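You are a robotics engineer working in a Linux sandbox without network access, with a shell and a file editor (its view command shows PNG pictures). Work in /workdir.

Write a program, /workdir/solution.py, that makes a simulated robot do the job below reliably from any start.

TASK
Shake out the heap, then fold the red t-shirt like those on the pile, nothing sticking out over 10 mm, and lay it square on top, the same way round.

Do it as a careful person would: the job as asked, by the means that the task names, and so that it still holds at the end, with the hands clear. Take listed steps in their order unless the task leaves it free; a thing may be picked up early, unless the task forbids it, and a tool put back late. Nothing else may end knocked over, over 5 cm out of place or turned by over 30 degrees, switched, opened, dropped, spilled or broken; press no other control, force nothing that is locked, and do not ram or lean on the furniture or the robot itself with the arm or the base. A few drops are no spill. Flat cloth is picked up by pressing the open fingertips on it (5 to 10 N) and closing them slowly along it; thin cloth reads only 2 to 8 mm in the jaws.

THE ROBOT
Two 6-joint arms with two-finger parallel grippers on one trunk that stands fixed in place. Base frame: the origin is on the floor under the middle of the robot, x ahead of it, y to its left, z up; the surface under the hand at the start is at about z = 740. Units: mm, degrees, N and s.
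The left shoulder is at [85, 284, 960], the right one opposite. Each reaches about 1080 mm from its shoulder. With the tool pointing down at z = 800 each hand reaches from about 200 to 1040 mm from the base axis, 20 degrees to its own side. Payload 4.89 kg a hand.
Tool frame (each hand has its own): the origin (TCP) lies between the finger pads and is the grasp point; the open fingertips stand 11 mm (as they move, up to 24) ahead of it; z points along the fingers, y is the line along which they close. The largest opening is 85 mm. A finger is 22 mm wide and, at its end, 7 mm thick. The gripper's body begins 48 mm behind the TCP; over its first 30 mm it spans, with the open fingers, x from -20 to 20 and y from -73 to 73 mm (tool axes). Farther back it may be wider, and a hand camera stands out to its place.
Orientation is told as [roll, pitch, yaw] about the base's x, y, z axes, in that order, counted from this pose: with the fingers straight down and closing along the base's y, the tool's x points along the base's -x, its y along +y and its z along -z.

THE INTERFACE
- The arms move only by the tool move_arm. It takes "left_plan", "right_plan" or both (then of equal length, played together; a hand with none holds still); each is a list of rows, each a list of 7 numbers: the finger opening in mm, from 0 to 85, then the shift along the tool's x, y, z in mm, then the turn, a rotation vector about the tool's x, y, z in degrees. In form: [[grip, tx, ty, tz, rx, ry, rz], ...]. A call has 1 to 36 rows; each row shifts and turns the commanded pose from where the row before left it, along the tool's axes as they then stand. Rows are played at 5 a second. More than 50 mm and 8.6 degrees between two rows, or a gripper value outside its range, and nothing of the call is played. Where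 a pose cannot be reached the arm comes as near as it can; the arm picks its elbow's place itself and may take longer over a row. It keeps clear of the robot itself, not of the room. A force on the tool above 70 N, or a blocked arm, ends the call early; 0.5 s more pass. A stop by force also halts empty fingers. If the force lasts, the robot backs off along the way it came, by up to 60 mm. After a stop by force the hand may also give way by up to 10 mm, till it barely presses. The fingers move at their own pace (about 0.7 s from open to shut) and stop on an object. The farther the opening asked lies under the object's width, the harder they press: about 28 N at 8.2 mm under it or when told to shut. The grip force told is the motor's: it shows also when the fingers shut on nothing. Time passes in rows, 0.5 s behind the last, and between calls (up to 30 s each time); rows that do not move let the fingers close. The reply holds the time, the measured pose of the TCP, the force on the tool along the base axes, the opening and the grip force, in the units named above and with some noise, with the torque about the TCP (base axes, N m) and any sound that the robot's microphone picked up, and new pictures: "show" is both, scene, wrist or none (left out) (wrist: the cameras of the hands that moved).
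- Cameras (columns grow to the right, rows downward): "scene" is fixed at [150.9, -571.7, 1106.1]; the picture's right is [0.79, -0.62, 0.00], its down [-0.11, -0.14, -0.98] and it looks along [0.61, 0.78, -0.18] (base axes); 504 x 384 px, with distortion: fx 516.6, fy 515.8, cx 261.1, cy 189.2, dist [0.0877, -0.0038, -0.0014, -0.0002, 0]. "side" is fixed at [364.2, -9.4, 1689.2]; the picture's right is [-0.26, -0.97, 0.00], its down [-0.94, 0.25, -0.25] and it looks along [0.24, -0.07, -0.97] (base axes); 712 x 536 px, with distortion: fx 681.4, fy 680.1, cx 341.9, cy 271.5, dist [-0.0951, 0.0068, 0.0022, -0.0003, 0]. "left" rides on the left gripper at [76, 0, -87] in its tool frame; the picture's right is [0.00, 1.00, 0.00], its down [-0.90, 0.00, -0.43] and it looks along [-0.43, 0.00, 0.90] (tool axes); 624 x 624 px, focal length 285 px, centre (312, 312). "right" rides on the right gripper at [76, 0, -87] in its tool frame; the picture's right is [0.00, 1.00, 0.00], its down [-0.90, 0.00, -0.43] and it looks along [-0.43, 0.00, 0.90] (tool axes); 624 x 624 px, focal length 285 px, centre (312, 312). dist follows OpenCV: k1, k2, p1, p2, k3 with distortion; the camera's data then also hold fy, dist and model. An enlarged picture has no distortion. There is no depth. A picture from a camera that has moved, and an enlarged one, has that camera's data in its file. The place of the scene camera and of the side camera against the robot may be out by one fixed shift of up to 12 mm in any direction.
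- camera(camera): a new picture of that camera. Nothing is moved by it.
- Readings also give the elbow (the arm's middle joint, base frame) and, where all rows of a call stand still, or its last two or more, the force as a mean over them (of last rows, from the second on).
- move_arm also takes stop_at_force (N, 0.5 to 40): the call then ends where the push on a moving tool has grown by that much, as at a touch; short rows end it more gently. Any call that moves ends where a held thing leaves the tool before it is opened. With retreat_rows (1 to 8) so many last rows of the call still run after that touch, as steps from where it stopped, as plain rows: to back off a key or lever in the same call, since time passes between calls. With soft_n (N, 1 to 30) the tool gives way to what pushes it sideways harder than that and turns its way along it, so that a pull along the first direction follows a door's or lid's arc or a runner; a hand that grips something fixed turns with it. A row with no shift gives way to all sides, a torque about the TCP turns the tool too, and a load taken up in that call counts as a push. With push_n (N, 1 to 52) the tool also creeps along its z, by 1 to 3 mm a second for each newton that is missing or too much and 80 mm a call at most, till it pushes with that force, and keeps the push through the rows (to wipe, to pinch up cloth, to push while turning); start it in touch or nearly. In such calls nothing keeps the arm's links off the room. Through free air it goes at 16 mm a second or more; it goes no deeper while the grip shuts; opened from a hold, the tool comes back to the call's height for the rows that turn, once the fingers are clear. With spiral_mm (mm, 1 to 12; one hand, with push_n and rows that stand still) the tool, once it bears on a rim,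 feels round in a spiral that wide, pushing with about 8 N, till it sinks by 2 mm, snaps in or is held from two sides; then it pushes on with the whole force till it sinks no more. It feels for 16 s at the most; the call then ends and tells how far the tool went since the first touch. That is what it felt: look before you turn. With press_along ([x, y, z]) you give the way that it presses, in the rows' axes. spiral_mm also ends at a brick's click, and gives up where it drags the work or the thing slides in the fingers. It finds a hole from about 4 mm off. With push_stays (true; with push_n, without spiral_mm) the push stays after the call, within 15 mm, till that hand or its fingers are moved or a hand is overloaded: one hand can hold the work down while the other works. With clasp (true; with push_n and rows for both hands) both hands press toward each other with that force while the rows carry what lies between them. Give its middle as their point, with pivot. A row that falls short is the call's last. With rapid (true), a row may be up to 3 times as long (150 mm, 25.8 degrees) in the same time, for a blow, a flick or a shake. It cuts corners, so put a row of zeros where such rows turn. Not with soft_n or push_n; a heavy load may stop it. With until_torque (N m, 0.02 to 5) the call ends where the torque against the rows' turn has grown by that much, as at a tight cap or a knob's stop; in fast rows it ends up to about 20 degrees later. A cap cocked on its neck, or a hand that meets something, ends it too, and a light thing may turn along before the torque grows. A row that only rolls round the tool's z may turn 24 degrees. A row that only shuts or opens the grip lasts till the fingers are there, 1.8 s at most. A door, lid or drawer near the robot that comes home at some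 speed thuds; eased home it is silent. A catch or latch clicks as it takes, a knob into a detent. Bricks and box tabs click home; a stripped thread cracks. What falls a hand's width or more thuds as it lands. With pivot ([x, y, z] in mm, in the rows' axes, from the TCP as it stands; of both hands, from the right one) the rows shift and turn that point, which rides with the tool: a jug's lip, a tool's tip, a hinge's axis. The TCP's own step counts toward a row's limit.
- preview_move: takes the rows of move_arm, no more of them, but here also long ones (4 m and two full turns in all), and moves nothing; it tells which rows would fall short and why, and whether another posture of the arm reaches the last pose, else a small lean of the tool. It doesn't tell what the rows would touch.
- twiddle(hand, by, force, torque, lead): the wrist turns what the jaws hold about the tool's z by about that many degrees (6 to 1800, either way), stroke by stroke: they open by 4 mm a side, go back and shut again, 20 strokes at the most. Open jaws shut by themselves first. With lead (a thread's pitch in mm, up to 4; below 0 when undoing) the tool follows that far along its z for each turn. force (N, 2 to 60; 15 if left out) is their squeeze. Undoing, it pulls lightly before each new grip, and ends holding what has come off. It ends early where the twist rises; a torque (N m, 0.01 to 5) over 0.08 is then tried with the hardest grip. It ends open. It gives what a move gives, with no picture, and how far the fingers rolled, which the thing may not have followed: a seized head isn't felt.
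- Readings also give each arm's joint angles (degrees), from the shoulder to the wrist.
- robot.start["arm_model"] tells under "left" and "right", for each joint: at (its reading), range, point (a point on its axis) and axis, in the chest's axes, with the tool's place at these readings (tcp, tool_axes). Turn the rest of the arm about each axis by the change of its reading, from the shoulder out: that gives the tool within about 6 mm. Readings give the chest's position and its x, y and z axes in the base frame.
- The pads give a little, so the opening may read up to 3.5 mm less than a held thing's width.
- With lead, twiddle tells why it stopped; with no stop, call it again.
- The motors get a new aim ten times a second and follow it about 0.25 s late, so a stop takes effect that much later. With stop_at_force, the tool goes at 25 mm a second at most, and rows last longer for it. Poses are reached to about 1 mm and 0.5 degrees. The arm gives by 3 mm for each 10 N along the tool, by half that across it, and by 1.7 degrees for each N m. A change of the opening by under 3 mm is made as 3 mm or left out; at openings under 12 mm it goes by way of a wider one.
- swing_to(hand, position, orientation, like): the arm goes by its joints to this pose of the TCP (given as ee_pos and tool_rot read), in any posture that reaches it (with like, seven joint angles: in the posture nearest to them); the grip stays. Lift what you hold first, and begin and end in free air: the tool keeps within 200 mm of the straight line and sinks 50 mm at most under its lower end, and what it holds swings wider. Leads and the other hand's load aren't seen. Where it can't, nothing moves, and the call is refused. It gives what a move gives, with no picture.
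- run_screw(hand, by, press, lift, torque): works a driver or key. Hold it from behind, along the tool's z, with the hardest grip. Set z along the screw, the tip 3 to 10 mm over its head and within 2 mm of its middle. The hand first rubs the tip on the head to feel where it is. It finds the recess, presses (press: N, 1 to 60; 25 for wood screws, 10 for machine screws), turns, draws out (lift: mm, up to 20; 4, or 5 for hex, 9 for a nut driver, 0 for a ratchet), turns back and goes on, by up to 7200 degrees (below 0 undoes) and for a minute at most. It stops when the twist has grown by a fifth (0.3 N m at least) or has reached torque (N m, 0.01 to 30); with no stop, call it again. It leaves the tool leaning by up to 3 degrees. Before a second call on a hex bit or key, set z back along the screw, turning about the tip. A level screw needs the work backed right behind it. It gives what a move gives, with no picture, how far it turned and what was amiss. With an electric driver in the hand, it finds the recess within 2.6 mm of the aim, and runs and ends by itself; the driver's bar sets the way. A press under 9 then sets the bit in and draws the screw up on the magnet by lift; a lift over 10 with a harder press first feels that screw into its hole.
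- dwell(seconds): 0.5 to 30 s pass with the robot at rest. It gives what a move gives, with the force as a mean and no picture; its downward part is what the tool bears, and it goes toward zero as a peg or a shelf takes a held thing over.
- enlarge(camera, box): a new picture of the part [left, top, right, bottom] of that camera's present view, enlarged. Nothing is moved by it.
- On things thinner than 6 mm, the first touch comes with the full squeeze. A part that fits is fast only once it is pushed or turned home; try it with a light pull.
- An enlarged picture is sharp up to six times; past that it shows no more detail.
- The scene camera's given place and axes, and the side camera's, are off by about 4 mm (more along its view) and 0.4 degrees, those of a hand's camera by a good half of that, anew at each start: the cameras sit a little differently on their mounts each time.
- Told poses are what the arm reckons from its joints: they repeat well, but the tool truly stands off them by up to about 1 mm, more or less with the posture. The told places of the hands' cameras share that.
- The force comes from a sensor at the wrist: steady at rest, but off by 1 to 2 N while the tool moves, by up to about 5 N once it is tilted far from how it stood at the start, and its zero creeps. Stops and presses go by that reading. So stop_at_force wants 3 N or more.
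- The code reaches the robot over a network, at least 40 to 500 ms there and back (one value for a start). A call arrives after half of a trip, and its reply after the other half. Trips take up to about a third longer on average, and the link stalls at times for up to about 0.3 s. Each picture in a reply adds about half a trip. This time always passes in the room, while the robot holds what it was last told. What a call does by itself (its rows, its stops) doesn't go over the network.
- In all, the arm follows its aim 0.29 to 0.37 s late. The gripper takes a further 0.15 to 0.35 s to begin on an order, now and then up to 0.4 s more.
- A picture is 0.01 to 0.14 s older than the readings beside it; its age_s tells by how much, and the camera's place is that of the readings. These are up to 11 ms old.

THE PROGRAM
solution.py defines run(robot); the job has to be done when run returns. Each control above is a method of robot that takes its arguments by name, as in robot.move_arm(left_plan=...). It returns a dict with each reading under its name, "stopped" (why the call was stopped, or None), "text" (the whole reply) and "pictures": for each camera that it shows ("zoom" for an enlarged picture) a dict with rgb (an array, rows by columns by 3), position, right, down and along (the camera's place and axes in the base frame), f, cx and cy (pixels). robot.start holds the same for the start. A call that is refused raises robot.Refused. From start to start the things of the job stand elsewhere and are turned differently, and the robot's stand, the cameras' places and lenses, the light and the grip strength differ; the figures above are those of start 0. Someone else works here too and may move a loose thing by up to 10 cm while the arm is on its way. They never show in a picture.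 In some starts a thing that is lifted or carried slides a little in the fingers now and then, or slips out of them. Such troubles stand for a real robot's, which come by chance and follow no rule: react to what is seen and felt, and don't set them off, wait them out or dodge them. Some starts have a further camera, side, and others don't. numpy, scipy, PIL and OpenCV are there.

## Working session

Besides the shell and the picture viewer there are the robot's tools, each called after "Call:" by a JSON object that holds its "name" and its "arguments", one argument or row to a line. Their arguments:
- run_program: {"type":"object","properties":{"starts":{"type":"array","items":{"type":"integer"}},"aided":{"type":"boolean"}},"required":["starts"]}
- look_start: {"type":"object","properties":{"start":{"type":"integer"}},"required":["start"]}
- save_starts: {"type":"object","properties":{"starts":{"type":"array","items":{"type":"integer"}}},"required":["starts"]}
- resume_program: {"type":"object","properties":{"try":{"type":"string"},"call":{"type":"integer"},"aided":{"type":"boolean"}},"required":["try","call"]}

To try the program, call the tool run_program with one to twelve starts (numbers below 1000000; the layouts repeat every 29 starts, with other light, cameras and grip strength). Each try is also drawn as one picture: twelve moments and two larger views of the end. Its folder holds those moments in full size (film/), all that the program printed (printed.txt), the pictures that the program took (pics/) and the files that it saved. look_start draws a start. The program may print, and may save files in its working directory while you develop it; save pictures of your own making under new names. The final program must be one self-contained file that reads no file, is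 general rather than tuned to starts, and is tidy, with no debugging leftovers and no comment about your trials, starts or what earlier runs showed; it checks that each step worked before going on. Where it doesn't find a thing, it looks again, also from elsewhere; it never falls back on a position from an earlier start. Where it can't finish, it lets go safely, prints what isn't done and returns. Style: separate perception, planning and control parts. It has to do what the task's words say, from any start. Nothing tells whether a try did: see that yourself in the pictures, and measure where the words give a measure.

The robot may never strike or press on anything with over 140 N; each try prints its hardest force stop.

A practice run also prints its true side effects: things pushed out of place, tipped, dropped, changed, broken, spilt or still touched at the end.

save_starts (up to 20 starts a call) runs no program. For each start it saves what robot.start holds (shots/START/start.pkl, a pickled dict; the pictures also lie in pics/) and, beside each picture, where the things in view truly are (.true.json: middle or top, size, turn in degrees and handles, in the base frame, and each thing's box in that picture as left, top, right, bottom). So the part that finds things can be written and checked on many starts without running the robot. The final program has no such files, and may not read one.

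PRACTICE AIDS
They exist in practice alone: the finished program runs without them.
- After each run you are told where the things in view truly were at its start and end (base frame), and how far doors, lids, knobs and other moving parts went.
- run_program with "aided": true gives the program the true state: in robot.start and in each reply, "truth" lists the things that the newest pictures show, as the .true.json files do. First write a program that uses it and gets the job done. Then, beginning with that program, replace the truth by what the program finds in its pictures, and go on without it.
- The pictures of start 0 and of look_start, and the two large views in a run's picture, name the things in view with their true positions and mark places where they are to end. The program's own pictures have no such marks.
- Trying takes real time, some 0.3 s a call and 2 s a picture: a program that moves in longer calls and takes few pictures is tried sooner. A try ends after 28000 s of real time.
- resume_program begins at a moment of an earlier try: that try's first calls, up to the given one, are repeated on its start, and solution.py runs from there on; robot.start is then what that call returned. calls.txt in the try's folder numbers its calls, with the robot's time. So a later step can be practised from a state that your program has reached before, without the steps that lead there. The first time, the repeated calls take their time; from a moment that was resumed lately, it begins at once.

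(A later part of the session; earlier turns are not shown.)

```bash
cd /workdir; cat src/c_planning.py
```

```text
# ======================================================================================
# Planning
# ======================================================================================

@dataclass(frozen=True)
class Hold:
    """A pinch across an edge: one finger so deep on the cloth, the other outside.

    On many layers the hand leans outward, so that the outer finger still reaches down.
    """
    edge: np.ndarray
    inward: np.ndarray
    depth: float = 22.0
    opening: float = 32.0
    lean: float = 0.0
    z: float = TABLE + 5

    @property
    def point(self):
        return self.edge + self.depth * self.inward

    @property
    def drag(self):
        """How the closing fingers draw the whole shirt along."""
        return (2 - self.opening / 2) * self.inward

    def pose(self):
        middle = self.point - self.opening / 2 * self.inward
        return Pose(at(middle, self.z), heading(self.inward) - 90, -self.lean * self.inward, self.opening)

    def is_clear(self, room):
        """Whether the fingers stand on the table and keep off the other things on it."""
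        fingers = np.array([self.point, self.point - self.opening * self.inward])
        return room.on_table(fingers).min() > -4 and room.over_table(fingers).min() > 16


def assign(tracks):
    """Share tracks out to the hands.  Returns ({hand: poses}, margin); below 0 it can't be done."""
    options = {}
    for (number, track), hand, flip in itertools.product(enumerate(tracks), HANDS, range(-540, 541, 180)):
        if max(abs(pose.yaw + flip) for pose in track) > 235:
            continue
        poses = [within_reach(hand, pose.but(yaw=pose.yaw + flip), level_fingers=k == 0)
                 for k, pose in enumerate(track)]
        postures = [Posture(hand, pose) for pose in poses]
        margin = min(min(10 * p.reach, 10 * p.from_trunk, 4 * p.twist, 4 * p.above_table) for p in postures)
        strain = [np.subtract(a.lean, b.lean) for a, b in zip(poses, track)]
        cost = (abs(strain[0] @ toward(poses[0].yaw + 90)) * 4 + length(strain[0]) + length(strain[-1]) / 2
                + abs(poses[0].yaw) / 15)
        options.setdefault((number, hand), []).append((poses, postures, margin, cost))
    best = (-np.inf, {}, -1000.0)
    for hands in itertools.permutations(HANDS, len(tracks)):
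        for choice in itertools.product(*[options.get(key, []) for key in enumerate(hands)]):
            margin = min(option[2] for option in choice)
            if len(choice) == 2:
                margin = min([margin] + [a.gap(b) for a, b in zip(choice[0][1], choice[1][1])])
            worth = min(margin, 70) + 5 * min(margin, 10) - sum(option[3] for option in choice)
            if worth > best[0]:
                best = (worth, {hand: option[0] for hand, option in zip(hands, choice)}, margin)
    return best[1:]


def lookout(hand, target, height):
    """A pose from which the hand's camera looks down on the target, a little from its own side."""
    ideal = target + np.array([-0.07 * height, 140.0 * SIDE[hand]])
    for retreat in range(0, 700, 15):
        place = ideal + retreat * unit(ARM_BASE[hand][:2] - ideal)
        off = np.degrees(np.arctan2(target - place, height))
        lean = -np.array([off[0] - 4, off[1] - np.clip(off[1], -14, 14)])
        pose = Pose(np.zeros(3), 0.0, lean, 85.0)
        pose = pose.but(tip=at(place, TABLE + height) - pose.axes() @ [76, 0, -111])
        if Posture(hand, pose).reach > 20:
            break
    return within_reach(hand, pose)


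def arm_distance(hand, points):
    return np.linalg.norm(points - ARM_BASE[hand][:2], axis=-1)


@dataclass(frozen=True)
class Spread:
    """One round of lifting, shaking and laying the shirt out by drawing it over the table.

    The footprint is how it will lie: u is the way it is drawn, the holds end at u = 0, v = offsets.
    While it is shaken the second hold is higher than the first by the tilt, in degrees, so that
    cloth hanging over the line between them slides off.
    """
    kind: str
    holds: tuple
    offsets: tuple
    footprint: np.ndarray
    angles: tuple
    tilt: float = 0.0
    least_room: float = -np.inf

    @property
    def drop(self):
        return float(-self.footprint[:, 0].min())


DRAW = 100.0


def sites(room, spread):
    """For each direction the best place to lay the shirt out, the best first."""
    outline = trace(spread.footprint, 18.0)[0]
    swept = np.vstack([outline - [DRAW * part, 0] for part in (0.5, 1.0)])
    outline = np.vstack([outline] + [outline.mean(axis=0) * (1 - part) + part * outline[::5] for part in (0.3, 0.65)])
    places = WORKSPACE.xy[::4, ::4][room.table[::4, ::4] > 10][:, None]
    found = []
    for angle, penalty in spread.angles:
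        turn = Frame(np.zeros(2), angle)
        points = places + turn.world(outline)
        clearance = np.minimum(room.on_table(points).min(axis=1),
                               room.over_table(places + turn.world(swept)).min(axis=1) + 15)
        cost = penalty - np.minimum(clearance, 45) - 2 * np.minimum(clearance, 15)
        cost += np.maximum(340 - points[..., 0].min(axis=1), 0)
        distances = np.array([arm_distance(hand, points) for hand in HANDS])
        cost += 0.5 * np.maximum(distances.min(axis=0).max(axis=1) - 850, 0)
        cost += 0.5 * np.maximum(330 - distances.min(axis=(0, 2)), 0)
        if len(spread.holds) == 2:
            cost += 0.15 * np.maximum(distances.max(axis=(0, 2)) - 880, 0)
        start = places[:, 0] - (spread.drop + DRAW) * turn.u
        cost += 0.4 * np.maximum(275 - start[:, 0], 0)
        cost += 0.3 * np.maximum(np.min([arm_distance(hand, start) for hand in HANDS], axis=0) - 820, 0)
        if clearance[cost.argmin()] > spread.least_room:
            found.append((cost.min(), Frame(places[cost.argmin(), 0], angle)))
    return [frame for _, frame in sorted(found, key=lambda item: item[0])]


def spread_tracks(spread, site):
    """Key poses of each hold: pinch, lift, shake, hang over the site, start of the draw, down."""
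    points = np.array([hold.point for hold in spread.holds])
    ends = site.world([(0, offset) for offset in spread.offsets])
    if len(points) == 2:
        turn = wrap(heading(ends[0] - ends[1]) - heading(points[0] - points[1]))
    else:
        turn = wrap(site.angle - heading(spread.holds[0].inward), 180)
    high = TABLE + spread.drop + 55
    middle = site.world((-spread.drop / 2, 0))
    draw = spread.drop + DRAW
    while draw > spread.drop and min(site.world((-draw, offset))[0] for offset in spread.offsets) < 290:
        draw -= 5
    narrowing, rise = toward(spread.tilt)
    tracks = []
    for hold, end, lift in zip(spread.holds, ends, (-0.7, 1.3)):
        pinch = hold.pose()
        hanging = end - site.origin
        halfway = Frame(np.zeros(2), -turn / 2).world(hanging)
        yaw = pinch.yaw + turn
        if spread.kind in ("ends", "sleeves"):
            yaw += np.clip(wrap(heading(-hanging) - heading(hold.inward) - turn), -60, 60)
        tracks.append([pinch, Pose(pinch.tip + 70 * UP, pinch.yaw),
                       Pose(at((points.mean(axis=0) + middle) / 2 + halfway, high - 40), (pinch.yaw + yaw) / 2),
                       Pose(at(middle + narrowing * hanging, high + lift * rise * length(hanging)), yaw),
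                       Pose(at(middle + hanging, high), yaw),
                       Pose(at(end - draw * site.u, TABLE + spread.drop + 12), yaw),
                       Pose(at(end - (spread.drop - 65) * site.u, TABLE + spread.drop - 65), yaw),
                       Pose(at(end - 45 * site.u, TABLE + 48), yaw, 12 * site.u),
                       Pose(at(end, TABLE + 16), yaw, 25 * site.u)])
    return tracks


def plan_spread(room, spread):
    """Returns ({hand: key poses}, site), or None if the arms can't do this round anywhere."""
    for site in sites(room, spread)[:6]:
        plan, margin = assign(spread_tracks(spread, site))
        if margin > 8:
            return plan, site
    return None


def fan(*middles, spread=30, step=10):
    return tuple((middle + off, 0.3 * abs(off)) for middle in middles for off in range(-spread, spread + 1, step))


def tip_hold(cloth, tip):
    """A hold on a point that sticks out, the jaws closing toward the cloth behind it."""
    near = cloth.points[np.linalg.norm(cloth.points - tip, axis=1) < 35]
    return Hold(tip, unit(near.mean(axis=0) - tip), 26, 36)


def cuff_hold(cuff):
    return Hold(cuff.origin, -cuff.u, 18, 30)


def corner_hold(cloth, corner, outward, sideways, inset=15.0, **size):
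    """A hold across the edge that faces outward, next to the corner it makes with the sideways edge."""
    side = cloth.edge_along(corner - 22 * outward - 40 * sideways, sideways)
    return Hold(cloth.edge_along(side - inset * sideways - 15 * outward, outward), -outward, **size)


def hem_spreads(cloth, corners):
    """Take the hem by its corners and draw the shirt out on its face, away from the robot.

    Where the arms would cross for that, it is first drawn out sideways.
    """
    across = unit(corners[0] - corners[1])
    outward = np.array([across[1], -across[0]])
    holds = tuple(corner_hold(cloth, corner, outward, side * across) for corner, side in zip(corners, (1, -1)))
    slack = np.clip(2 * HEM[1] - 6 - length(corners[0] - corners[1]), 0, 30)
    half = (length(holds[0].point - holds[1].point) + slack) / 2
    offsets = (half, -half) if cloth.print is None else (-half, half)
    away = Spread("hem", holds, offsets, PATTERN - [HEM[0] - holds[0].depth, 0], fan(0))
    sideways = replace(away, kind="turn", angles=fan(90, -90, step=15), least_room=5.0)
    return [away, sideways, replace(sideways, offsets=offsets[::-1])]


def single_spread(hold):
    footprint = np.array([(20, 45), (-425, 110), (-425, -110), (20, -45)], float)
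    return Spread("single", (hold,), (0.0,), footprint, fan(0, 180, spread=45, step=15))


def pair_spread(kind, holds):
    """Take both ends of the shirt, the first one to the left, and draw it out toward the robot."""
    half = np.clip(length(holds[0].point - holds[1].point) + 14, 260, 385) / 2
    footprint = np.array([(25, half + 20), (-90, half + 10), (-110, 160), (-260, 150), (-260, -150),
                          (-110, -160), (-90, -half - 10), (25, -half - 20)], float)
    return Spread(kind, tuple(holds), (-half, half), footprint, fan(180), tilt=50.0)


def end_hold(cloth, direction):
    """A hold on the end of the shirt in a direction, and whether that end is a sleeve."""
    tip = cloth.farthest(direction)
    cuffs = [cuff for cuff in find_cuffs(cloth) if length(tip - cuff.origin) < 70]
    return (cuff_hold(cuffs[0]), True) if cuffs else (tip_hold(cloth, tip), False)


def sleeve_holds(fit):
    """Holds on the sleeves of a shirt whose yoke lies open: the wearer's right one first."""
    cloth, holds = fit.cloth, []
    for side in (1, -1) if cloth.print is None else (-1, 1):
        expected = fit.frame.world(on_side((140, 208), side))
        cuffs = [cuff for cuff in find_cuffs(cloth) if length(cuff.origin - expected) < 60]
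        tip = cloth.outline[np.linalg.norm(cloth.outline - fit.frame.world(on_side(SLEEVE, side)), axis=1).argmin()]
        holds.append(cuff_hold(cuffs[0]) if cuffs else tip_hold(cloth, tip))
    return holds


def heap_holds(cloth):
    """Holds by which a heap may be lifted: cuffs first, then the points that stick out most."""
    middle = cloth.points.mean(axis=0)
    radii = np.linalg.norm(cloth.outline - middle, axis=1)
    peaks = np.nonzero(radii == ndimage.maximum_filter1d(radii, 41, mode="wrap"))[0]
    return ([cuff_hold(cuff) for cuff in find_cuffs(cloth)]
            + [tip_hold(cloth, cloth.outline[k]) for k in sorted(peaks, key=lambda k: -radii[k])])


def middle_hold(cloth, pile):
    """A pinch into the midst of the cloth, on the pile if it lies there."""
    depth = cloth.grid.depth(cloth.mask)
    on_pile = np.abs(pile.frame.local(cloth.grid.xy)).max(axis=-1) < pile.width / 2 - 25
    place = cloth.grid.xy[np.unravel_index(np.argmax(depth + 500 * (on_pile & (depth > 18))), depth.shape)]
    return Hold(place - (0, 20), toward(90), 40, 40, z=(pile.top if pile.distance(place) < 30 else TABLE) + 10)


def streak(history, *kinds):
    """The kinds of the latest rounds, as far back as they are among these."""
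    return list(itertools.takewhile(lambda kind: kind in kinds, (kind for kind, _ in reversed(history))))


def next_spreads(fit, room, pile, history):
    """The rounds that may open the shirt further, the best first.  History holds (kind, site) of those done.

    Drawn out by one cuff it shows the other; drawn out by both it shows its hem; drawn out by the
    hem it lies flat.
    """
    cloth, rounds = fit.cloth, []
    corners, singles = find_hem(cloth), len(streak(history, "single"))
    holds = heap_holds(cloth)
    if corners and len(streak(history, "hem")) < 2 and len(streak(history, "hem", "turn")) < 4:
        rounds += hem_spreads(cloth, corners)
    if fit.shows_yoke():
        sleeves = sleeve_holds(fit)
        if "sleeves" not in streak(history, "sleeves", "hem", "turn", "ends"):
            rounds += [pair_spread("sleeves", sleeves), pair_spread("sleeves", sleeves[::-1])]
        holds.insert(0, sleeves[0])
    if singles:
        drawn = history[-1][1].u
        (first, _), (second, is_cuff) = end_hold(cloth, drawn), end_hold(cloth, -drawn)
        if is_cuff or singles > 1:
            rounds.append(pair_spread("ends", (first, second)))
        holds.insert(0, second)
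    rounds += [single_spread(hold) for hold in holds]
    return ([spread for spread in rounds if all(hold.is_clear(room) for hold in spread.holds)]
            + [single_spread(middle_hold(cloth, pile))])


def fold_track(hold, goal, height, end_z, lean=35.0):
    """Carry a held edge over in an arc and set it down at the goal."""
    pinch = hold.pose()
    start, way = pinch.tip[:2], unit(goal - hold.point)
    track = [pinch]
    for part, rise, tilt in ((0.14, 0.5, 0.0), (0.32, 0.88, 0.1), (0.5, 1.0, 0.3), (0.7, 0.88, 0.6),
                             (0.88, 0.5, 0.9), (1.0, 0.0, 1.0)):
        z = pinch.tip[2] + part * (end_z - pinch.tip[2]) + rise * height
        track.append(Pose(at(start + part * (goal - start), z), pinch.yaw, tilt * lean * way))
    return track


HEM_TAPER = 9.0


def side_holds(cloth, frame, side):
    """Holds on the sleeve and on the hem of one side; None for an end that is folded in already."""
    outward = side * frame.v
    upper, lower = 84, cloth.end(frame, side * 60) - 16
    sleeve, hem = cloth.half_width(frame, upper, side), cloth.half_width(frame, lower, side)
    return [Hold(frame.world((upper, side * min(188, sleeve + 8))), -outward, 28, 28) if sleeve > 145 else None,
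            Hold(frame.world((lower, side * hem)), -outward, 19, 28) if hem > 120 else None]


def ready_to_fold(fit, room, history):
    """Whether the shirt was just laid out flat on its face, its collar toward the robot, with room round it."""
    laid = len(streak(history, "hem"))
    if not laid or not fit.lies_flat() or fit.cloth.print is not None or abs(fit.frame.angle) > 45:
        return False
    holds = [hold for side in (1, -1) for hold in side_holds(fit.cloth, fit.frame, side)]
    return all(holds) and (laid > 1 or all(hold.is_clear(room) for hold in holds))


def side_fold_tracks(cloth, frame, side, half_width):
    """Fold one side onto the back, the sleeve turned back on it.

    The hem end is made narrower, as it will lie under the other half.
    """
    own, opposite = (cloth.half_width(frame, 345, sign) for sign in (side, -side))
    narrow = half_width - HEM_TAPER
    hem_fold = narrow + np.clip(narrow - opposite if opposite < 115 else (own - opposite) / 2, -10, 10)
    tracks = []
    for hold, fold, z in zip(side_holds(cloth, frame, side), (half_width + 1, hem_fold - 6), (TABLE + 21, TABLE + 17)):
        if hold:
            radius = side * frame.local(hold.point)[1] - fold
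            goal = hold.point + hold.drag + (2 * radius - 5) * hold.inward
            tracks.append(fold_track(hold, goal, min(radius + 5, 0.6 * radius + 20), z))
    return tracks


def side_errors(cloth, frame, side, half_width):
    """By how much a folded side is too wide, at places along it."""
    return np.array([cloth.half_width(frame, u, side) - half_width + HEM_TAPER * (u - 40) / 330
                     for u in range(40, 371, 10)])


def hem_fold_tracks(cloth, frame):
    """Bring the hem over to just short of the shoulders, so that the front will hide it."""
    hem = np.mean([cloth.end(frame, v) for v in (-50, 0, 50)])
    middle = (cloth.half_width(frame, 60, 1) - cloth.half_width(frame, 60, -1)) / 2
    holds = [corner_hold(cloth, frame.world((hem, side * cloth.half_width(frame, hem - 25, side))),
                         frame.u, side * frame.v, 16) for side in (1, -1)]
    held = frame.local([hold.point for hold in holds])
    shift = middle - held[:, 1].mean()
    return [fold_track(hold, frame.world((hem - u - 5, v + shift)) + hold.drag, 115, TABLE + 26)
            for hold, (u, v) in zip(holds, held)]


def crease_tracks(packet, pile, way):
    """Lift the packet by its crease and take it along a way of (u, height, lean, swift) over the pile."""
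    frame, half = Frame(packet.frame.origin, packet.frame.angle + 180), packet.length / 2
    turn = wrap(pile.frame.angle - frame.angle)
    lifting = [(half - 25, TABLE + 75), (0, TABLE + packet.length - 41), (30 - half, pile.top + packet.length)]
    tracks = []
    for side in (1, -1):
        v = side * (packet.width / 2 - 22)
        pinch = Hold(packet.cloth.edge_along(frame.world((0, v)), frame.u), -frame.u, 24, 38, 8, TABLE + 6).pose()
        apart = 0.25 * side * pile.frame.v
        tracks.append([pinch] + [Pose(at(frame.world((u, v)), z), pinch.yaw) for u, z in lifting]
                      + [Pose(at(pile.frame.world((u, v)), pile.top + z), pinch.yaw + turn,
                              min(lean, 30) * apart - lean * pile.frame.u, swift=swift) for u, z, lean, swift in way])
    return tracks


def drawing_way(size):
    """Let the hanging packet touch down beyond the pile's collar and draw it over the pile."""
    half, drop = size / 2, size - 16
    way = [(half + 45, drop + 15, 0), (half + 20, drop - 5, 0), (half - 50, drop - 50, 0),
           (70 - half, 62, 15), (21 - half, 22, 30)]
    return [(*key, False) for key in way]


def swinging_way(size, far, lean):
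    """Swing the hanging packet out over the pile, the hands going only so far, and draw it smooth.

    The wrists do part of the swing, as the elbow of a stretched arm would be too slow.
    """
    drop, end = size - 16, 21 - size / 2 - np.clip(0.4 * (-5 - far), 0, 12)
    swing = [(-140, 27, lean - 20), (0, 28, lean), (0, -50, lean), (-10, -115, lean)]
    return ([(far - 280, drop + 35, lean - 40, False)] * 3 + [(far + u, drop + z, tilt, True) for u, z, tilt in swing]
            + [(end + 30, 85, 35, False), (end + 10, 50, 30, False), (end, 22, 30, False)])


def transfer_tracks(packet, pile):
    """Draw the packet onto the pile if both hands reach across it; else swing it from as far out as they get."""
    ways = [(drawing_way(packet.length), 52)]
    ways += [(swinging_way(packet.length, far, lean), lean + 4)
             for far, lean in ((15, 50), (-10, 55), (-25, 60), (-45, 60))]
    for way, most_lean in ways:
        tracks = crease_tracks(packet, pile, way)
        plan, margin = assign(tracks)
        if margin > 0 and max(length(pose.lean) for poses in plan.values() for pose in poses) < most_lean:
            break
    return tracks
```

```bash
cd /workdir; cat src/d_control.py; cat src/e_task.py
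```

```text
# ======================================================================================
# Control
# ======================================================================================

EMPTY_JAWS, FULL_JAWS = 1.0, 14.0


class Mishap(Exception):
    """A step didn't go as planned."""


class Missed(Mishap):
    """The cloth wasn't taken; it still lies as it did, though perhaps elsewhere."""


class Slipped(Mishap):
    """The cloth slid out of a hand."""


class Hands:
    """Moves the two hands along poses and keeps their latest readings."""

    def __init__(self, robot):
        self.robot, self.reading = robot, robot.start
        self.grip = {hand: 85.0 for hand in HANDS}

    def pose(self, hand):
        axes = Rotation.from_euler("xyz", self.reading[hand + "_tool_rot"], degrees=True).as_matrix() @ POINTING_DOWN
        tip = np.array(self.reading[hand + "_ee_pos"], float) + FINGERTIP * axes[:, 2]
        back = -axes[:, 2]
        lean = unit(back[:2]) * np.degrees(np.arccos(np.clip(back[2], -1, 1)))
        yaw = heading(Rotation.from_rotvec([lean[1], -lean[0], 0], degrees=True).apply(-axes[:, 0]))
        bearing = arm_heading(hand, tip + TOOL_LENGTH * back)
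        return Pose(tip, bearing + wrap(yaw - bearing), lean, self.grip[hand])

    @staticmethod
    def row(start, goal):
        axes = start.axes()
        turn = Rotation.from_matrix(axes.T @ goal.axes()).as_rotvec(degrees=True)
        return [float(value) for value in (goal.grip, *(axes.T @ (goal.tcp() - start.tcp())), *turn)]

    def split(self, keys, step):
        """Steps through the key poses, short enough for one row each; the hands keep in time."""
        here = {hand: self.pose(hand) for hand in keys}
        paths = {hand: [] for hand in keys}
        for k in range(max(len(poses) for poses in keys.values())):
            goal = {hand: poses[min(k, len(poses) - 1)] for hand, poses in keys.items()}
            rows = np.array([self.row(here[hand], goal[hand]) for hand in keys])
            turn = max(abs(goal[hand].yaw - here[hand].yaw) for hand in keys)
            count = int(np.ceil(max(0.5, np.linalg.norm(rows[:, 1:4], axis=1).max() / step,
                                    np.linalg.norm(rows[:, 4:], axis=1).max() / 8, turn / 8)))
            for hand in keys:
                paths[hand] += [here[hand].blend(goal[hand], (n + 1) / count) for n in range(count)]
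            here = goal
        return paths

    def play(self, paths, **options):
        """Play one pose a row; raises Mishap if the hands don't get to the end."""
        for first in range(0, len(next(iter(paths.values()))), 36):
            part = {hand: path[first:first + 36] for hand, path in paths.items()}
            plans = {hand + "_plan": [self.row(a, b) for a, b in zip([self.pose(hand)] + path, path)]
                     for hand, path in part.items()}
            try:
                self.reading = self.robot.move_arm(**plans, **options)
            except self.robot.Refused as refusal:
                raise Mishap(f"a move was refused ({refusal})") from refusal
            self.grip.update({hand: path[-1].grip for hand, path in part.items()})
            stop = self.reading["stopped"]
            if stop:
                raise (Slipped if "left the tool" in stop else Mishap)(stop)
            if "push_n" not in options and any(length(self.pose(hand).tip - path[-1].tip) > 20
                                               for hand, path in part.items()):
                raise Mishap("a hand fell short of its goal")

    def move(self, keys, step=46.0, rest=0, **options):
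        paths = self.split(keys, step)
        paths = self.split({hand: [within_reach(hand, pose, spare=4.0) for pose in path]
                            for hand, path in paths.items()}, 49.0)
        self.play({hand: path + path[-1:] * rest for hand, path in paths.items()}, **options)

    def least_gap(self, keys):
        paths = self.split(keys, 46.0)
        count = len(next(iter(paths.values())))
        return min(Posture("left", paths["left"][k] if "left" in paths else self.pose("left")).gap(
            Posture("right", paths["right"][k] if "right" in paths else self.pose("right"))) for k in range(count))

    def travel(self, goals, then=None, **options):
        """Bring the empty hands to their goals, above the things on the table and past each other."""
        def raised(pose, z):
            return pose.but(tip=at(pose.tip, max(pose.tip[2], z)))

        start = {hand: raised(self.pose(hand), TABLE + 110) for hand in HANDS}
        goals = {hand: goals.get(hand) or Pose(at((480, 400 * SIDE[hand]), TABLE + 380), grip=85.0) for hand in HANDS}
        apart = {hand: start[hand].blend(goals[hand], 0.5).shifted([0, 130 * SIDE[hand], 60]) for hand in HANDS}
        routes = [{hand: [start[hand], goals[hand]] for hand in HANDS},
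                  {hand: [start[hand], raised(apart[hand], TABLE + 300), goals[hand]] for hand in HANDS}]
        routes += [{first: [start[first], goals[first], goals[first]],
                    other(first): [start[other(first)], start[other(first)], goals[other(first)]]} for first in HANDS]
        route = max(routes, key=lambda keys: min(self.least_gap(keys), 20))
        self.move({hand: route[hand] + (then or {}).get(hand, []) for hand in HANDS}, **options)

    def photo(self, hand):
        neighbour = Posture(other(hand), self.pose(other(hand)))
        return Photo(self.reading["pictures"][hand], neighbour, self.grip[hand] > 80)

    def photos(self, goals):
        self.travel(goals, rest=1, show="wrist")
        return [self.photo(hand) for hand in HANDS]

    def hover(self, poses):
        """Stand above the places of a pinch; returns what each hand sees from there."""
        self.travel({hand: pose.shifted(80 * UP) for hand, pose in poses.items()}, rest=1, show="wrist")
        return {hand: self.photo(hand) for hand in poses}

    def pinch(self, poses, force=7.0):
        """Press the open fingertips on the cloth and shut them."""
        def touching(pose):
            axes = pose.axes()
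            return pose.shifted(UP * (11 * abs(axes[2, 0]) + pose.grip / 2 * abs(axes[2, 1])))

        self.move({hand: [touching(pose).shifted(18 * UP), touching(pose)] for hand, pose in poses.items()})
        for rows in (4, 10):
            self.play({hand: [self.pose(hand)] * rows for hand in poses}, push_n=force)
            if all(self.reading[hand + "_force"][2] > force / 2 for hand in poses):
                break
        self.play({hand: [self.pose(hand).but(grip=0.0)] for hand in poses})
        if not all(EMPTY_JAWS <= self.reading[hand + "_width"] <= FULL_JAWS for hand in poses):
            self.release(poses)
            raise Missed("the fingers didn't get the cloth")

    def release(self, hands, opening=26.0):
        """Open a little, slip the fingers out along their length and rise."""
        keys = {}
        for hand in hands:
            pose = self.pose(hand).but(grip=opening)
            out = pose.shifted(-30 * pose.axes()[:, 2])
            keys[hand] = [pose, out, out.shifted(50 * UP)]
        self.move(keys, step=30)

    def shake(self, hands, direction):
        beats = [(45, 30), (45, 30), (-45, 0), (-45, 0), (45, 30), (45, 30), (0, 0), (0, 0)]
        self.play({hand: [within_reach(hand, self.pose(hand).shifted(at(along * direction, up)), spare=4.0)
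                          for along, up in beats] for hand in hands}, rapid=True)

    def carry(self, plan, step, opening):
        """Pinch at the first pose of each hand, follow the others and let go."""
        self.pinch({hand: poses[0] for hand, poses in plan.items()})
        for swift, beats in itertools.groupby(list(zip(*plan.values()))[1:], key=lambda beat: beat[0].swift):
            keys = {hand: list(poses) for hand, poses in zip(plan, zip(*beats))}
            if swift:
                self.play(keys, rapid=True)
            else:
                self.move(keys, step)
        self.release(plan, opening)

    def spread(self, plan, direction):
        """Pinch, lift, shake, draw the cloth out over the table and let go."""
        self.pinch({hand: poses[0] for hand, poses in plan.items()})
        self.move({hand: poses[1:4] for hand, poses in plan.items()})
        self.shake(plan, direction)
        self.move({hand: poses[4:] for hand, poses in plan.items()}, 42)
        self.release(plan)

    def let_go(self, place):
        """Lay whatever the hands still hold on the table round a free place, and open them."""
        shut = [hand for hand in HANDS if self.reading[hand + "_width"] < FULL_JAWS]
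        holding = {hand: self.pose(hand).but(grip=0.0) for hand in shut if self.reading[hand + "_width"] >= EMPTY_JAWS}
        middle = np.mean([pose.tip for pose in holding.values()] or [at(place, TABLE)], axis=0)
        if middle[2] > TABLE + 90:
            poses = {hand: self.pose(hand).but(grip=0.0, lean=(0.0, 0.0)) for hand in shut}
            with suppress(Mishap):
                self.move({hand: [pose.shifted(at(place, max(middle[2], TABLE + 300)) - middle),
                                  pose.shifted(at(place, TABLE + (60 if hand in holding else 260)) - middle)]
                           for hand, pose in poses.items()}, 35)
        for _ in range(2 if shut else 0):
            with suppress(Mishap):
                return self.release(shut)


# ======================================================================================
# Task
# ======================================================================================

VANTAGES = [(560, 220, 1140, 14), (640, 200, 1140, 0), (720, 220, 1120, -14),
            (560, 480, 1160, 0), (760, 450, 1140, -10), (450, 150, 1200, 0)]
TRIES = 4
ATTEMPTS = 6
LAST_START, TIME_LIMIT = 850.0, 1250.0


class Job:
    """The steps of the job, each checked by a fresh look at the shirt."""

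    def __init__(self, robot):
        self.hands = Hands(robot)
        self.room = self.pile = self.cloth = None
        self.doubted = False
        self.attempts = 0
        self.stage = "shaken out"

    @property
    def time(self):
        return self.hands.reading["t"]

    @property
    def may_start_over(self):
        return self.attempts < ATTEMPTS and self.time < LAST_START

    def demand(self, faults):
        """Give up this attempt over any fault, as long as another one can follow."""
        if faults and self.may_start_over:
            raise Mishap(" and ".join(faults))

    # Looking

    def survey(self):
        """Look over the table until the shirt and the pile are found; returns the shirt's place."""
        photos = []
        for x, y, z, lean in VANTAGES:
            photos += self.hands.photos({hand: Pose(at((x, y * SIDE[hand]), z), 0.0, (lean, 0.0), 85.0)
                                         for hand in HANDS})
            if len(photos) < 6:
                continue
            shirt, pile = spot_shirt(photos), spot_pile(photos)
            if shirt is not None and (pile or self.pile):
                self.room = self.room or Room(bare_table(photos, shirt) | under_shirt(photos, shirt))
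                if pile and self.measure_pile(pile[0]) or self.pile:
                    return shirt
        raise Mishap("the red t-shirt or the pile isn't to be seen")

    def measure_pile(self, place):
        for height in (330, 420, 500):
            photos = self.hands.photos({hand: lookout(hand, place, height) for hand in HANDS})
            pile, spotted = find_pile(photos), spot_pile(photos)
            if pile:
                self.pile = pile
                return True
            place = spotted[0] if spotted else place
        return False

    def look(self, place, height=480, z=TABLE + 4):
        """See the whole shirt, looking elsewhere if it isn't at the place."""
        for _ in range(TRIES):
            photos = self.hands.photos({hand: lookout(hand, place, height) for hand in HANDS})
            middle = spot_shirt(photos)
            if middle is None:
                place = self.survey()
                continue
            self.cloth = Cloth(photos, middle, z)
            if self.cloth.whole:
                self.room = self.room.updated(photos, middle)
                return self.cloth
            place, height = self.cloth.middle, min(height + 70, 560)
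        raise Mishap("the whole shirt doesn't come into view")

    def look_at_strip(self, frame):
        """The frame of the shirt as it lies on its face."""
        found = find_collar(self.look(frame.world((190, 0)), 450), frame.angle)
        if found is None:
            raise Mishap("the collar doesn't lie flat")
        return found

    def look_at_packet(self, frame, floor):
        return Packet(self.look(frame.origin, floor - TABLE + 320, floor + 14), frame.angle)

    # Handling

    def approach(self, plan):
        """Go above the holds and make sure that the shirt still lies there."""
        photos = self.hands.hover({hand: poses[0] for hand, poses in plan.items()})
        moved = any(has_moved(self.cloth, photo, plan[hand][0].tip[:2]) for hand, photo in photos.items())
        self.doubted = moved and not self.doubted
        if self.doubted:
            raise Missed("the shirt lies elsewhere now")

    def spread(self, rounds):
        """Do the first of these rounds that the arms can; returns its kind and site."""
        for spread in rounds:
            planned = plan_spread(self.room, spread)
            if planned:
                plan, site = planned
                self.approach(plan)
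                self.hands.spread(plan, site.u)
                self.look(site.world((-spread.drop / 2, 0)))
                return spread.kind, site
        raise Mishap("the hands can't get at the shirt")

    def carry(self, tracks, step, opening):
        """Move the cloth along the tracks; returns False if it wasn't taken and still lies as it did."""
        plan, margin = assign(tracks)
        if margin < -15:
            raise Mishap("the hands can't get at the shirt there")
        try:
            self.approach(plan)
            self.hands.carry(plan, step, opening)
        except Missed:
            return False
        return True

    # Steps

    def shake_out(self):
        """Spread the shirt until it lies flat on its face; returns its frame."""
        self.stage = "shaken out"
        history, misses = [], 0
        while not ready_to_fold(fit := Fit(self.cloth), self.room, history):
            if self.time > TIME_LIMIT:
                raise Mishap("it doesn't come to lie flat")
            rounds = next_spreads(fit, self.room, self.pile, history)
            try:
                history.append(self.spread(rounds[misses // 2 % len(rounds):]))
                misses = 0
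            except Missed:
                misses += 1
                self.look(self.cloth.middle)
            except Slipped:
                history = []
                self.recover()
        return find_collar(self.cloth, fit.frame.angle) or fit.frame

    def fold_sides(self, frame):
        """Fold both sides in; the second makes up for what the first came out too wide or narrow."""
        self.stage = "folded"
        half_width = self.pile.width / 2 - 1
        aim = half_width - 5
        for side in (1, -1):
            for _ in range(TRIES):
                tracks = side_fold_tracks(self.cloth, frame, side, aim)
                if not tracks:
                    break
                self.carry(tracks, 25, 22)
                frame = self.look_at_strip(frame)
            errors = side_errors(self.cloth, frame, side, half_width)
            if np.abs(errors).max() > 22:
                self.demand(["a side isn't folded straight"])
            aim = half_width - np.clip(np.median(errors), -4, 9)
        return frame

    def fold_in_half(self, frame):
        """Fold the hem up; returns the packet, which lies on its face."""
        for _ in range(TRIES):
            if self.carry(hem_fold_tracks(self.cloth, frame), 35, 28):
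                packet = self.look_at_packet(Frame(frame.world((100, 0)), frame.angle + 180), TABLE)
                self.demand(packet.faults(self.pile))
                return packet
            frame = self.look_at_strip(frame)
        raise Mishap("the fingers don't get the hem")

    def stack(self, packet):
        """Lay the packet on the pile, face up; returns what is wrong with it there."""
        self.stage = "laid on the pile"
        for _ in range(TRIES):
            if not self.measure_pile(self.pile.frame.origin):
                self.survey()
            if self.carry(transfer_tracks(packet, self.pile), 35, 34):
                packet = self.look_at_packet(self.pile.frame, self.pile.top)
                faults = packet.faults(self.pile) + packet.misplacings(self.pile)
                self.demand(faults)
                return faults
            packet = self.look_at_packet(packet.frame, TABLE)
        raise Mishap("the fingers don't get the folded shirt")

    def let_go(self):
        if self.room:
            self.hands.let_go(self.room.roomiest())

    def recover(self):
        """Put down what the hands hold and find the shirt again."""
        self.let_go()
        self.look(self.room.roomiest() if self.cloth else self.survey(), 480 if self.cloth else 330)

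    def do(self):
        """Returns what is left undone."""
        while True:
            self.attempts += 1
            try:
                self.recover()
                return self.stack(self.fold_in_half(self.fold_sides(self.shake_out())))
            except Mishap as mishap:
                if not self.may_start_over:
                    return [f"the shirt isn't {self.stage}: {mishap}"]
                print(f"Starting over: {mishap}.")


def run(robot):
    job = Job(robot)
    try:
        undone = job.do()
    finally:
        job.let_go()
        with suppress(Mishap):
            job.hands.travel({})
    print("Not done: " + "; ".join(undone) + "." if undone else "The shirt lies folded on the pile.")
```

```bash
cd /workdir; cat dev/devlog.py dev/mk.sh dev/e15.py dev/load.py dev/ed.py dev/fake.py; cat dev/layouts.py; cat dev/t23.py dev/t29.py; ls runs | tail -50; ls shots | head -50
```

```text
import time
def log(*a):
    with open('log.txt','a') as f: print(*a,file=f)
_T=[time.time()]; _N=[0]; SHOWN=[None]
def _wrap(cls,name):
    def deco(f):
        old=getattr(cls,name); setattr(cls,name,lambda self,*a,**k:f(old,self,*a,**k))
    return deco
@_wrap(Hands,'play')
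def _(old,s,paths,**o):
    if SHOWN[0] and 'show' not in o and any(p[-1].grip==0 for p in paths.values()): o['show']=SHOWN[0]
    try: old(s,paths,**o)
    except Mishap as m: log('  MISHAP',m); raise
    finally:
        r=s.reading
        log('  move',len(next(iter(paths.values()))),*[k for k in o if k!='show'],'t',r['t'],'real %.0f'%(time.time()-_T[0]),*['%s %s %d %s e%.0f w%s %s'%(h[0],s.pose(h).tip.round().astype(int).tolist(),round(s.pose(h).yaw),np.round(s.pose(h).lean).astype(int).tolist(),length(s.pose(h).tip-v[-1].tip),r[h+'_width'],r[h+'_force']) for h,v in paths.items()]); _T[0]=time.time()
        tr=r.get('truth')
        for t in ((tr['things'] if isinstance(tr,dict) else tr) if tr else []):
            if 'red' in t['name'] and 'shirt' in t['name']: log('  TRUE',{k:t[k] for k in ('centre','corners','own_corners','neck','lies_open','top_z')})
def dump(name,cloth,marks=(),polys=(),new=True):
    photos=cloth.photos; half=270 if cloth.area>45000 or np.ptp(cloth.outline,axis=0).max()>300 else 180
    g=Grid(cloth.middle-half,cloth.middle+half,half/270); rgb,seen=photos[0].rectify(g,cloth.z); b,s2=photos[-1].rectify(g,cloth.z)
    first=(seen&~s2)|(seen&(g.xy[...,1]>cloth.middle[1]))
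    im=np.ascontiguousarray(np.clip(np.where(first[...,None],rgb,b)[::-1,::-1,::-1]*200,0,255).astype('u1'))
    px=lambda P:np.round((539-(np.asarray(P,float)-g.low)/g.step)[...,::-1]).astype('i4')
    for P in polys: cv2.polylines(im,[px(P)],True,(255,0,0),1,cv2.LINE_AA)
    for P in marks: cv2.circle(im,tuple(int(c) for c in px(P)),4,(0,160,0),-1)
    _N[0]+=new; cv2.putText(im,'%s %s'%(name,cloth.middle.round()),(4,530),0,0.6,(160,0,160),1); cv2.imwrite('v%02d.png'%_N[0],im)
@_wrap(Job,'look')
def _(old,s,*a,**k):
    c=old(s,*a,**k); dump('t%.0f'%s.hands.reading['t'],c,polys=[s.pile.corners()] if s.pile else []); log('LOOK',_N[0],'area',c.area,'print',c.print); return c
@_wrap(Job,'approach')
def _(old,s,plan):
    dump('t%.0f'%s.hands.reading['t'],s.cloth,[p[k].tip[:2] for p in plan.values() for k in ((0,) if p[3].tip[2]>1000 else (0,-1))],[s.pile.corners()],False)
    try: old(s,plan)
    except Missed as m: log('MISSED',m); raise
@_wrap(Job,'measure_pile')
def _(old,s,*a):
    r=old(s,*a); p=s.pile
    log('PILE',r,*([p.frame.origin.round(),round(p.frame.angle,1),round(p.length),round(p.width),round(p.top)] if p else [])); return r
_ps=plan_spread
def plan_spread(room,sp):
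    r=_ps(room,sp); log('SPREAD',sp.kind,r and (list(r[0]),r[1])); return r

@_wrap(Job,'look_at_strip')
def _(old,s,*a):
    f=old(s,*a); c=s.cloth
    for sd in (1,-1): log('WIDTH',[int(c.half_width(f,u,sd)) for u in (28,45,70,100,130,160,200,240,280,320,360)],'end',[int(c.end(f,v)) for v in (-60,0,60)])
    return f
@_wrap(Job,'look_at_packet')
def _(old,s,*a):
    p=old(s,*a); P=s.pile.frame.local(p.cloth.outline)
    log('PACKET',p.frame.origin.round(),'ang %.1f L %.0f W %.0f fill %.2f out %.1f lead %.1f'%(p.frame.angle,p.length,p.width,p.cloth.area/p.length/p.width,p.sticking_out(),p.collar_lead()),p.faults(s.pile),'onpile',P.min(0).round(),P.max(0).round(),'turn %.1f'%wrap(p.frame.angle-s.pile.frame.angle),p.misplacings(s.pile))
    s.hands.robot.camera(camera='scene')
    return p
_print=print
def print(*a,**k):
    if 'file' not in k: log('PRINT',*a)
    _print(*a,**k)
#!/bin/bash
cd /workdir; cat src/[a-z]_*.py dev/devlog.py "$@" > solution.py; python3 -c "import ast;ast.parse(open('solution.py').read())"
LAST_START=0; TIME_LIMIT=230; ATTEMPTS=1
import glob,json,cv2,numpy as np,sys
src=''.join(open(f).read() for f in sorted(glob.glob('/workdir/src/[a-z]_*.py')))
import types; S=types.ModuleType('S'); sys.modules['S']=S; exec(compile(src,'S','exec'),S.__dict__)
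def log(*a): print(*a)
S.log=log
def pic(path):
    p=json.load(open(path.replace('.png','.json'))); p['rgb']=cv2.imread(path)[...,::-1].copy(); return p
def photo(path):
    p=pic(path); ph=S.Photo(p)
    if 'zoom' in path:
        ph.clear[:]=1; ph.clear[ph.rgb.max(-1)<0.3]=0; ph.clear[:2]=ph.clear[-2:]=0; ph.clear[:,:2]=ph.clear[:,-2:]=0
    return ph
def truth(s):
    T={}
    for f in glob.glob(f'/workdir/shots/{s%29}/pics/*.true.json'):
        for t in json.load(open(f))['things']: T[t['name']]=t
    return T
def show(rgb): return np.ascontiguousarray(np.clip(rgb[::-1,::-1,::-1]*200,0,255).astype('u1'))
def px(grid,P):
    c=(np.asarray(P,float)-grid.low)/grid.step; n=np.array(grid.xy.shape[:2])-1; return np.round((n-c)[...,::-1]).astype('i4')
def tile(ims,cols,out,size=None):
    if size: ims=[cv2.resize(i,None,fx=size/max(i.shape),fy=size/max(i.shape),interpolation=cv2.INTER_AREA) for i in ims]
    h=max(i.shape[0] for i in ims); w=max(i.shape[1] for i in ims); rows=(len(ims)+cols-1)//cols; M=np.zeros((rows*h,cols*w,3),'u1')
    for k,im in enumerate(ims): M[k//cols*h:k//cols*h+im.shape[0],k%cols*w:k%cols*w+im.shape[1]]=im
    cv2.imwrite(out,M)
def looks(run):
    """pairs of pictures taken with open jaws from lookouts, in order"""
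    out=[]
    for f in sorted(glob.glob(f'/workdir/runs/{run}/pics/*_left.json')):
        g=f.replace('_left','_right')
        try: a,b=json.load(open(f)),json.load(open(g))
        except FileNotFoundError: continue
        if abs(a["position"][2]-b["position"][2])<6 and a["position"][2]>1050 and abs(a["position"][1]-b["position"][1])<330: out.append([f[:-5]+'.png',g[:-5]+'.png'])
    return out
def cloth_of(pair,z=744):
    ph=[photo(f) for f in pair]; return S.Cloth(ph,S.spot_shirt(ph),z)
def sub(path, old, new, count=1):
    s=open(path).read(); assert old in s, (path, old[:60]); open(path,'w').write(s.replace(old,new,count))
def between(path, a, b, new):
    s=open(path).read(); i=s.index(a); j=s.index(b,i) if b else len(s); open(path,'w').write(s[:i]+new+s[j:])
A,B,C,D,T=['/workdir/src/'+n for n in ('a_geometry.py','b_perception.py','c_planning.py','d_control.py','e_task.py')]
"""Replays recorded pictures to run through the program's code paths offline."""
import sys,os,json,pickle,inspect,cv2,numpy as np,importlib.util,time
from scipy.spatial.transform import Rotation as R
os.makedirs('/tmp/fake',exist_ok=True); os.chdir('/tmp/fake'); os.system('rm -f log.txt v*.png')
spec=importlib.util.spec_from_file_location('sol','/workdir/solution.py'); S=importlib.util.module_from_spec(spec); sys.modules['sol']=S; spec.loader.exec_module(S)
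RUN='/workdir/runs/024_start46/pics/'
def pic(n,h):
    p=json.load(open(f'{RUN}{n:03d}_{h}.json')); p['rgb']=cv2.imread(f'{RUN}{n:03d}_{h}.png')[...,::-1].copy(); return p
class Fake:
    class Refused(Exception): pass
    def __init__(s,states,slip=(),miss=()):
        s.start=pickle.load(open('/workdir/shots/17/start.pkl','rb')); s.r=dict(s.start); s.states=states; s.k=0; s.n=0; s.pinches=0; s.slip=set(slip); s.miss=set(miss); s.carried=False
    def camera(s,**k): return s.r
    def enlarge(s,**k): print(k); return s.r
    def move_arm(s,left_plan=None,right_plan=None,show=None,**o):
        r=s.r=dict(s.r); r['stopped']=None; shut=False
        for h,plan in (('left',left_plan),('right',right_plan)):
            if plan is None: continue
            assert 1<=len(plan)<=36
            A=R.from_euler('xyz',r[h+'_tool_rot'],degrees=True).as_matrix()@S.POINTING_DOWN; p=np.array(r[h+'_ee_pos'],float); k=3 if o.get('rapid') else 1
            for row in plan:
                if np.linalg.norm(row[1:4])>50*k or np.linalg.norm(row[4:])>8.6*k: raise s.Refused(str(row))
                p=p+A@row[1:4]; A=A@R.from_rotvec(row[4:],degrees=True).as_matrix()
            r[h+'_ee_pos']=p.tolist(); r[h+'_tool_rot']=R.from_matrix(A@S.POINTING_DOWN.T).as_euler('xyz',degrees=True).tolist()
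            was=r[h+'_width']; g=plan[-1][0]
            if g==0 and was>5: shut=True
            r[h+'_width']=g if g>0 else (0.2 if s.pinches+1 in s.miss and shut else 2.5 if shut else was); r[h+'_force']=[0,0,o.get('push_n',0)]
            if g==0 and not shut and len(plan)>5:
                s.carried=True
                if s.pinches in s.slip: s.slip.discard(s.pinches); r['stopped']='the held thing left the tool'; r[h+'_width']=0.2
            if g>0 and s.carried: s.carried=False; s.k=min(s.k+1,len(s.states)-1)
        s.pinches+=shut; r['t']=r['t']+1+0.2*len(plan or left_plan)
        if show=='wrist':
            names=[f.function for f in inspect.stack()]
            n=s.states[s.k]
            if 'measure_pile' in names: n=5
            elif 'survey' in names: n=1+s.n%3; s.n+=1
            r['pictures']={h:pic(n,h) for h in S.HANDS}
        return r
G=[6,19,32,45,55,64,73,86]
CASES={'plain':(G,(),()),
       'miss':(G,(),(1,5,7,9,11)),
       'slip':([6,19,19,32,45,55,64]+G,(1,7),()),
       'askew':(G[:-1]+[73]+G[1:],(),()),
       'stuck':([6,19],(),())}
for c in sys.argv[1:]:
    t=time.process_time(); f=Fake(*CASES[c]); S.run(f); print(c,'t',f.r['t'],'state',f.k,'cpu %.0f'%(time.process_time()-t))
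PILES={0: (618, -203, 17), 1: (814, -159, 25), 2: (793, -260, -27), 3: (738, -488, -36), 4: (566, -255, -35), 5: (817, -389, 12), 6: (699, -337, -12), 7: (769, -291, 31), 8: (660, -244, -4), 9: (617, -132, 17), 10: (714, -298, 2), 11: (650, -308, 11), 12: (602, -345, 29), 13: (610, -224, 5), 14: (754, -336, 29), 15: (789, -280, -34), 16: (709, -271, -1), 17: (765, -111, 10), 18: (684, -238, -11), 19: (729, -192, -21), 20: (783, -251, 3), 21: (597, -225, -12), 22: (542, -186, 18), 23: (589, -250, 23), 24: (607, -323, -3), 25: (644, -246, -37), 26: (805, -303, -31), 27: (727, -259, -5), 28: (757, -364, -1)}
def layout(pile): return min(PILES,key=lambda k:length(pile.frame.origin-PILES[k][:2])+abs(pile.frame.angle-PILES[k][2]))
import sys,time,copy; sys.path.insert(0,'dev')
from load import *
exec(open('dev/layouts.py').read(),S.__dict__)
np.set_printoptions(precision=0,suppress=True)
class FakeCloth:
    def __init__(s,fr,L): s.fr,s.L=fr,L
    def edge_along(s,p,d): return p+d*s.L/2
class FP:
    def __init__(s,o,a,L=195,W=176): s.frame=S.Frame(np.array(o,float),a); s.length=L; s.width=W; s.cloth=FakeCloth(s.frame,L)
def detail(plan):
    for h in plan:
        print(' ',h)
        for k,p in enumerate(plan[h]):
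            q=S.Posture(h,p); print('    ',p.tip,round(p.yaw),np.array(p.lean),'reach %.0f trunk %.0f twist %.0f table %.0f'%(q.reach,q.from_trunk,q.twist,q.above_table),'gap %.0f'%q.gap(S.Posture(S.other(h),plan[S.other(h)][k])))
if __name__=='__main__':
  for lay,o,a in ((12,(457,-66),182.7),(26,(522,2),176.7),(3,(500,-100),180)):
    x,y,an=S.PILES[lay]; pile=S.Pile(S.Frame(np.array([x,y],float),an),189,172,781,50)
    P=FP(o,a)
    print(lay,[ (b,round(S.assign(S.crease_tracks(P,pile,b))[1])) for b in range(45,-6,-10)])
    detail(S.assign(S.crease_tracks(P,pile,45 if lay==12 else -5))[0])
exec(open('dev/t23.py').read().split("if __name__")[0])
def elbow(h,p):
    r=S.Posture(h,p).reach; span=817-r; return np.degrees(np.arccos(np.clip((span**2-425**2-392**2)/(2*425*392),-1,1)))
def show(name,lay,far,lean):
    x,y,an=S.PILES[lay]; pile=S.Pile(S.Frame(np.array([x,y],float),an),189,172,781,50)
    plan,m=S.assign(S.crease_tracks(FP((500,y+300),182),pile,S.swinging_way(195,far,lean)))
    for h in ('left','right'):
        v=plan[h][6:11]; fine=[a.blend(b,t) for a,b in zip(v,v[1:]) for t in (0,0.5)]+[v[-1]]
        print(name,h,'reach',[int(S.Posture(h,p).reach) for p in v],'elbow steps',np.diff([elbow(h,p) for p in fine]).round(),[int(S.length(p.lean)) for p in v])
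for l in (2,15,26,28,5): show(l,l,15,50)
show(3,3,-25,60); show(3,3,-20,63)
023_start46
023_start47
023_start48
023_start49
023_start52
023_start53
023_start54
023_start55
024_start30
024_start31
024_start36
024_start40
024_start41
024_start42
024_start43
024_start46
024_start47
024_start49
024_start52
024_start54
025_start36
026_start60
026_start63
026_start64
026_start65
026_start68
026_start70
026_start72
026_start73
026_start74
026_start77
026_start83
026_start84
027_start21
028_start84
029_start84
030_start84
031_start84
032_start102
032_start105
032_start113
032_start115
032_start119
032_start87
032_start89
032_start90
032_start91
032_start92
032_start96
032_start99
0
1
10
11
12
13
14
15
16
17
18
19
2
20
21
22
23
24
25
26
27
28
3
4
5
6
7
8
9
```

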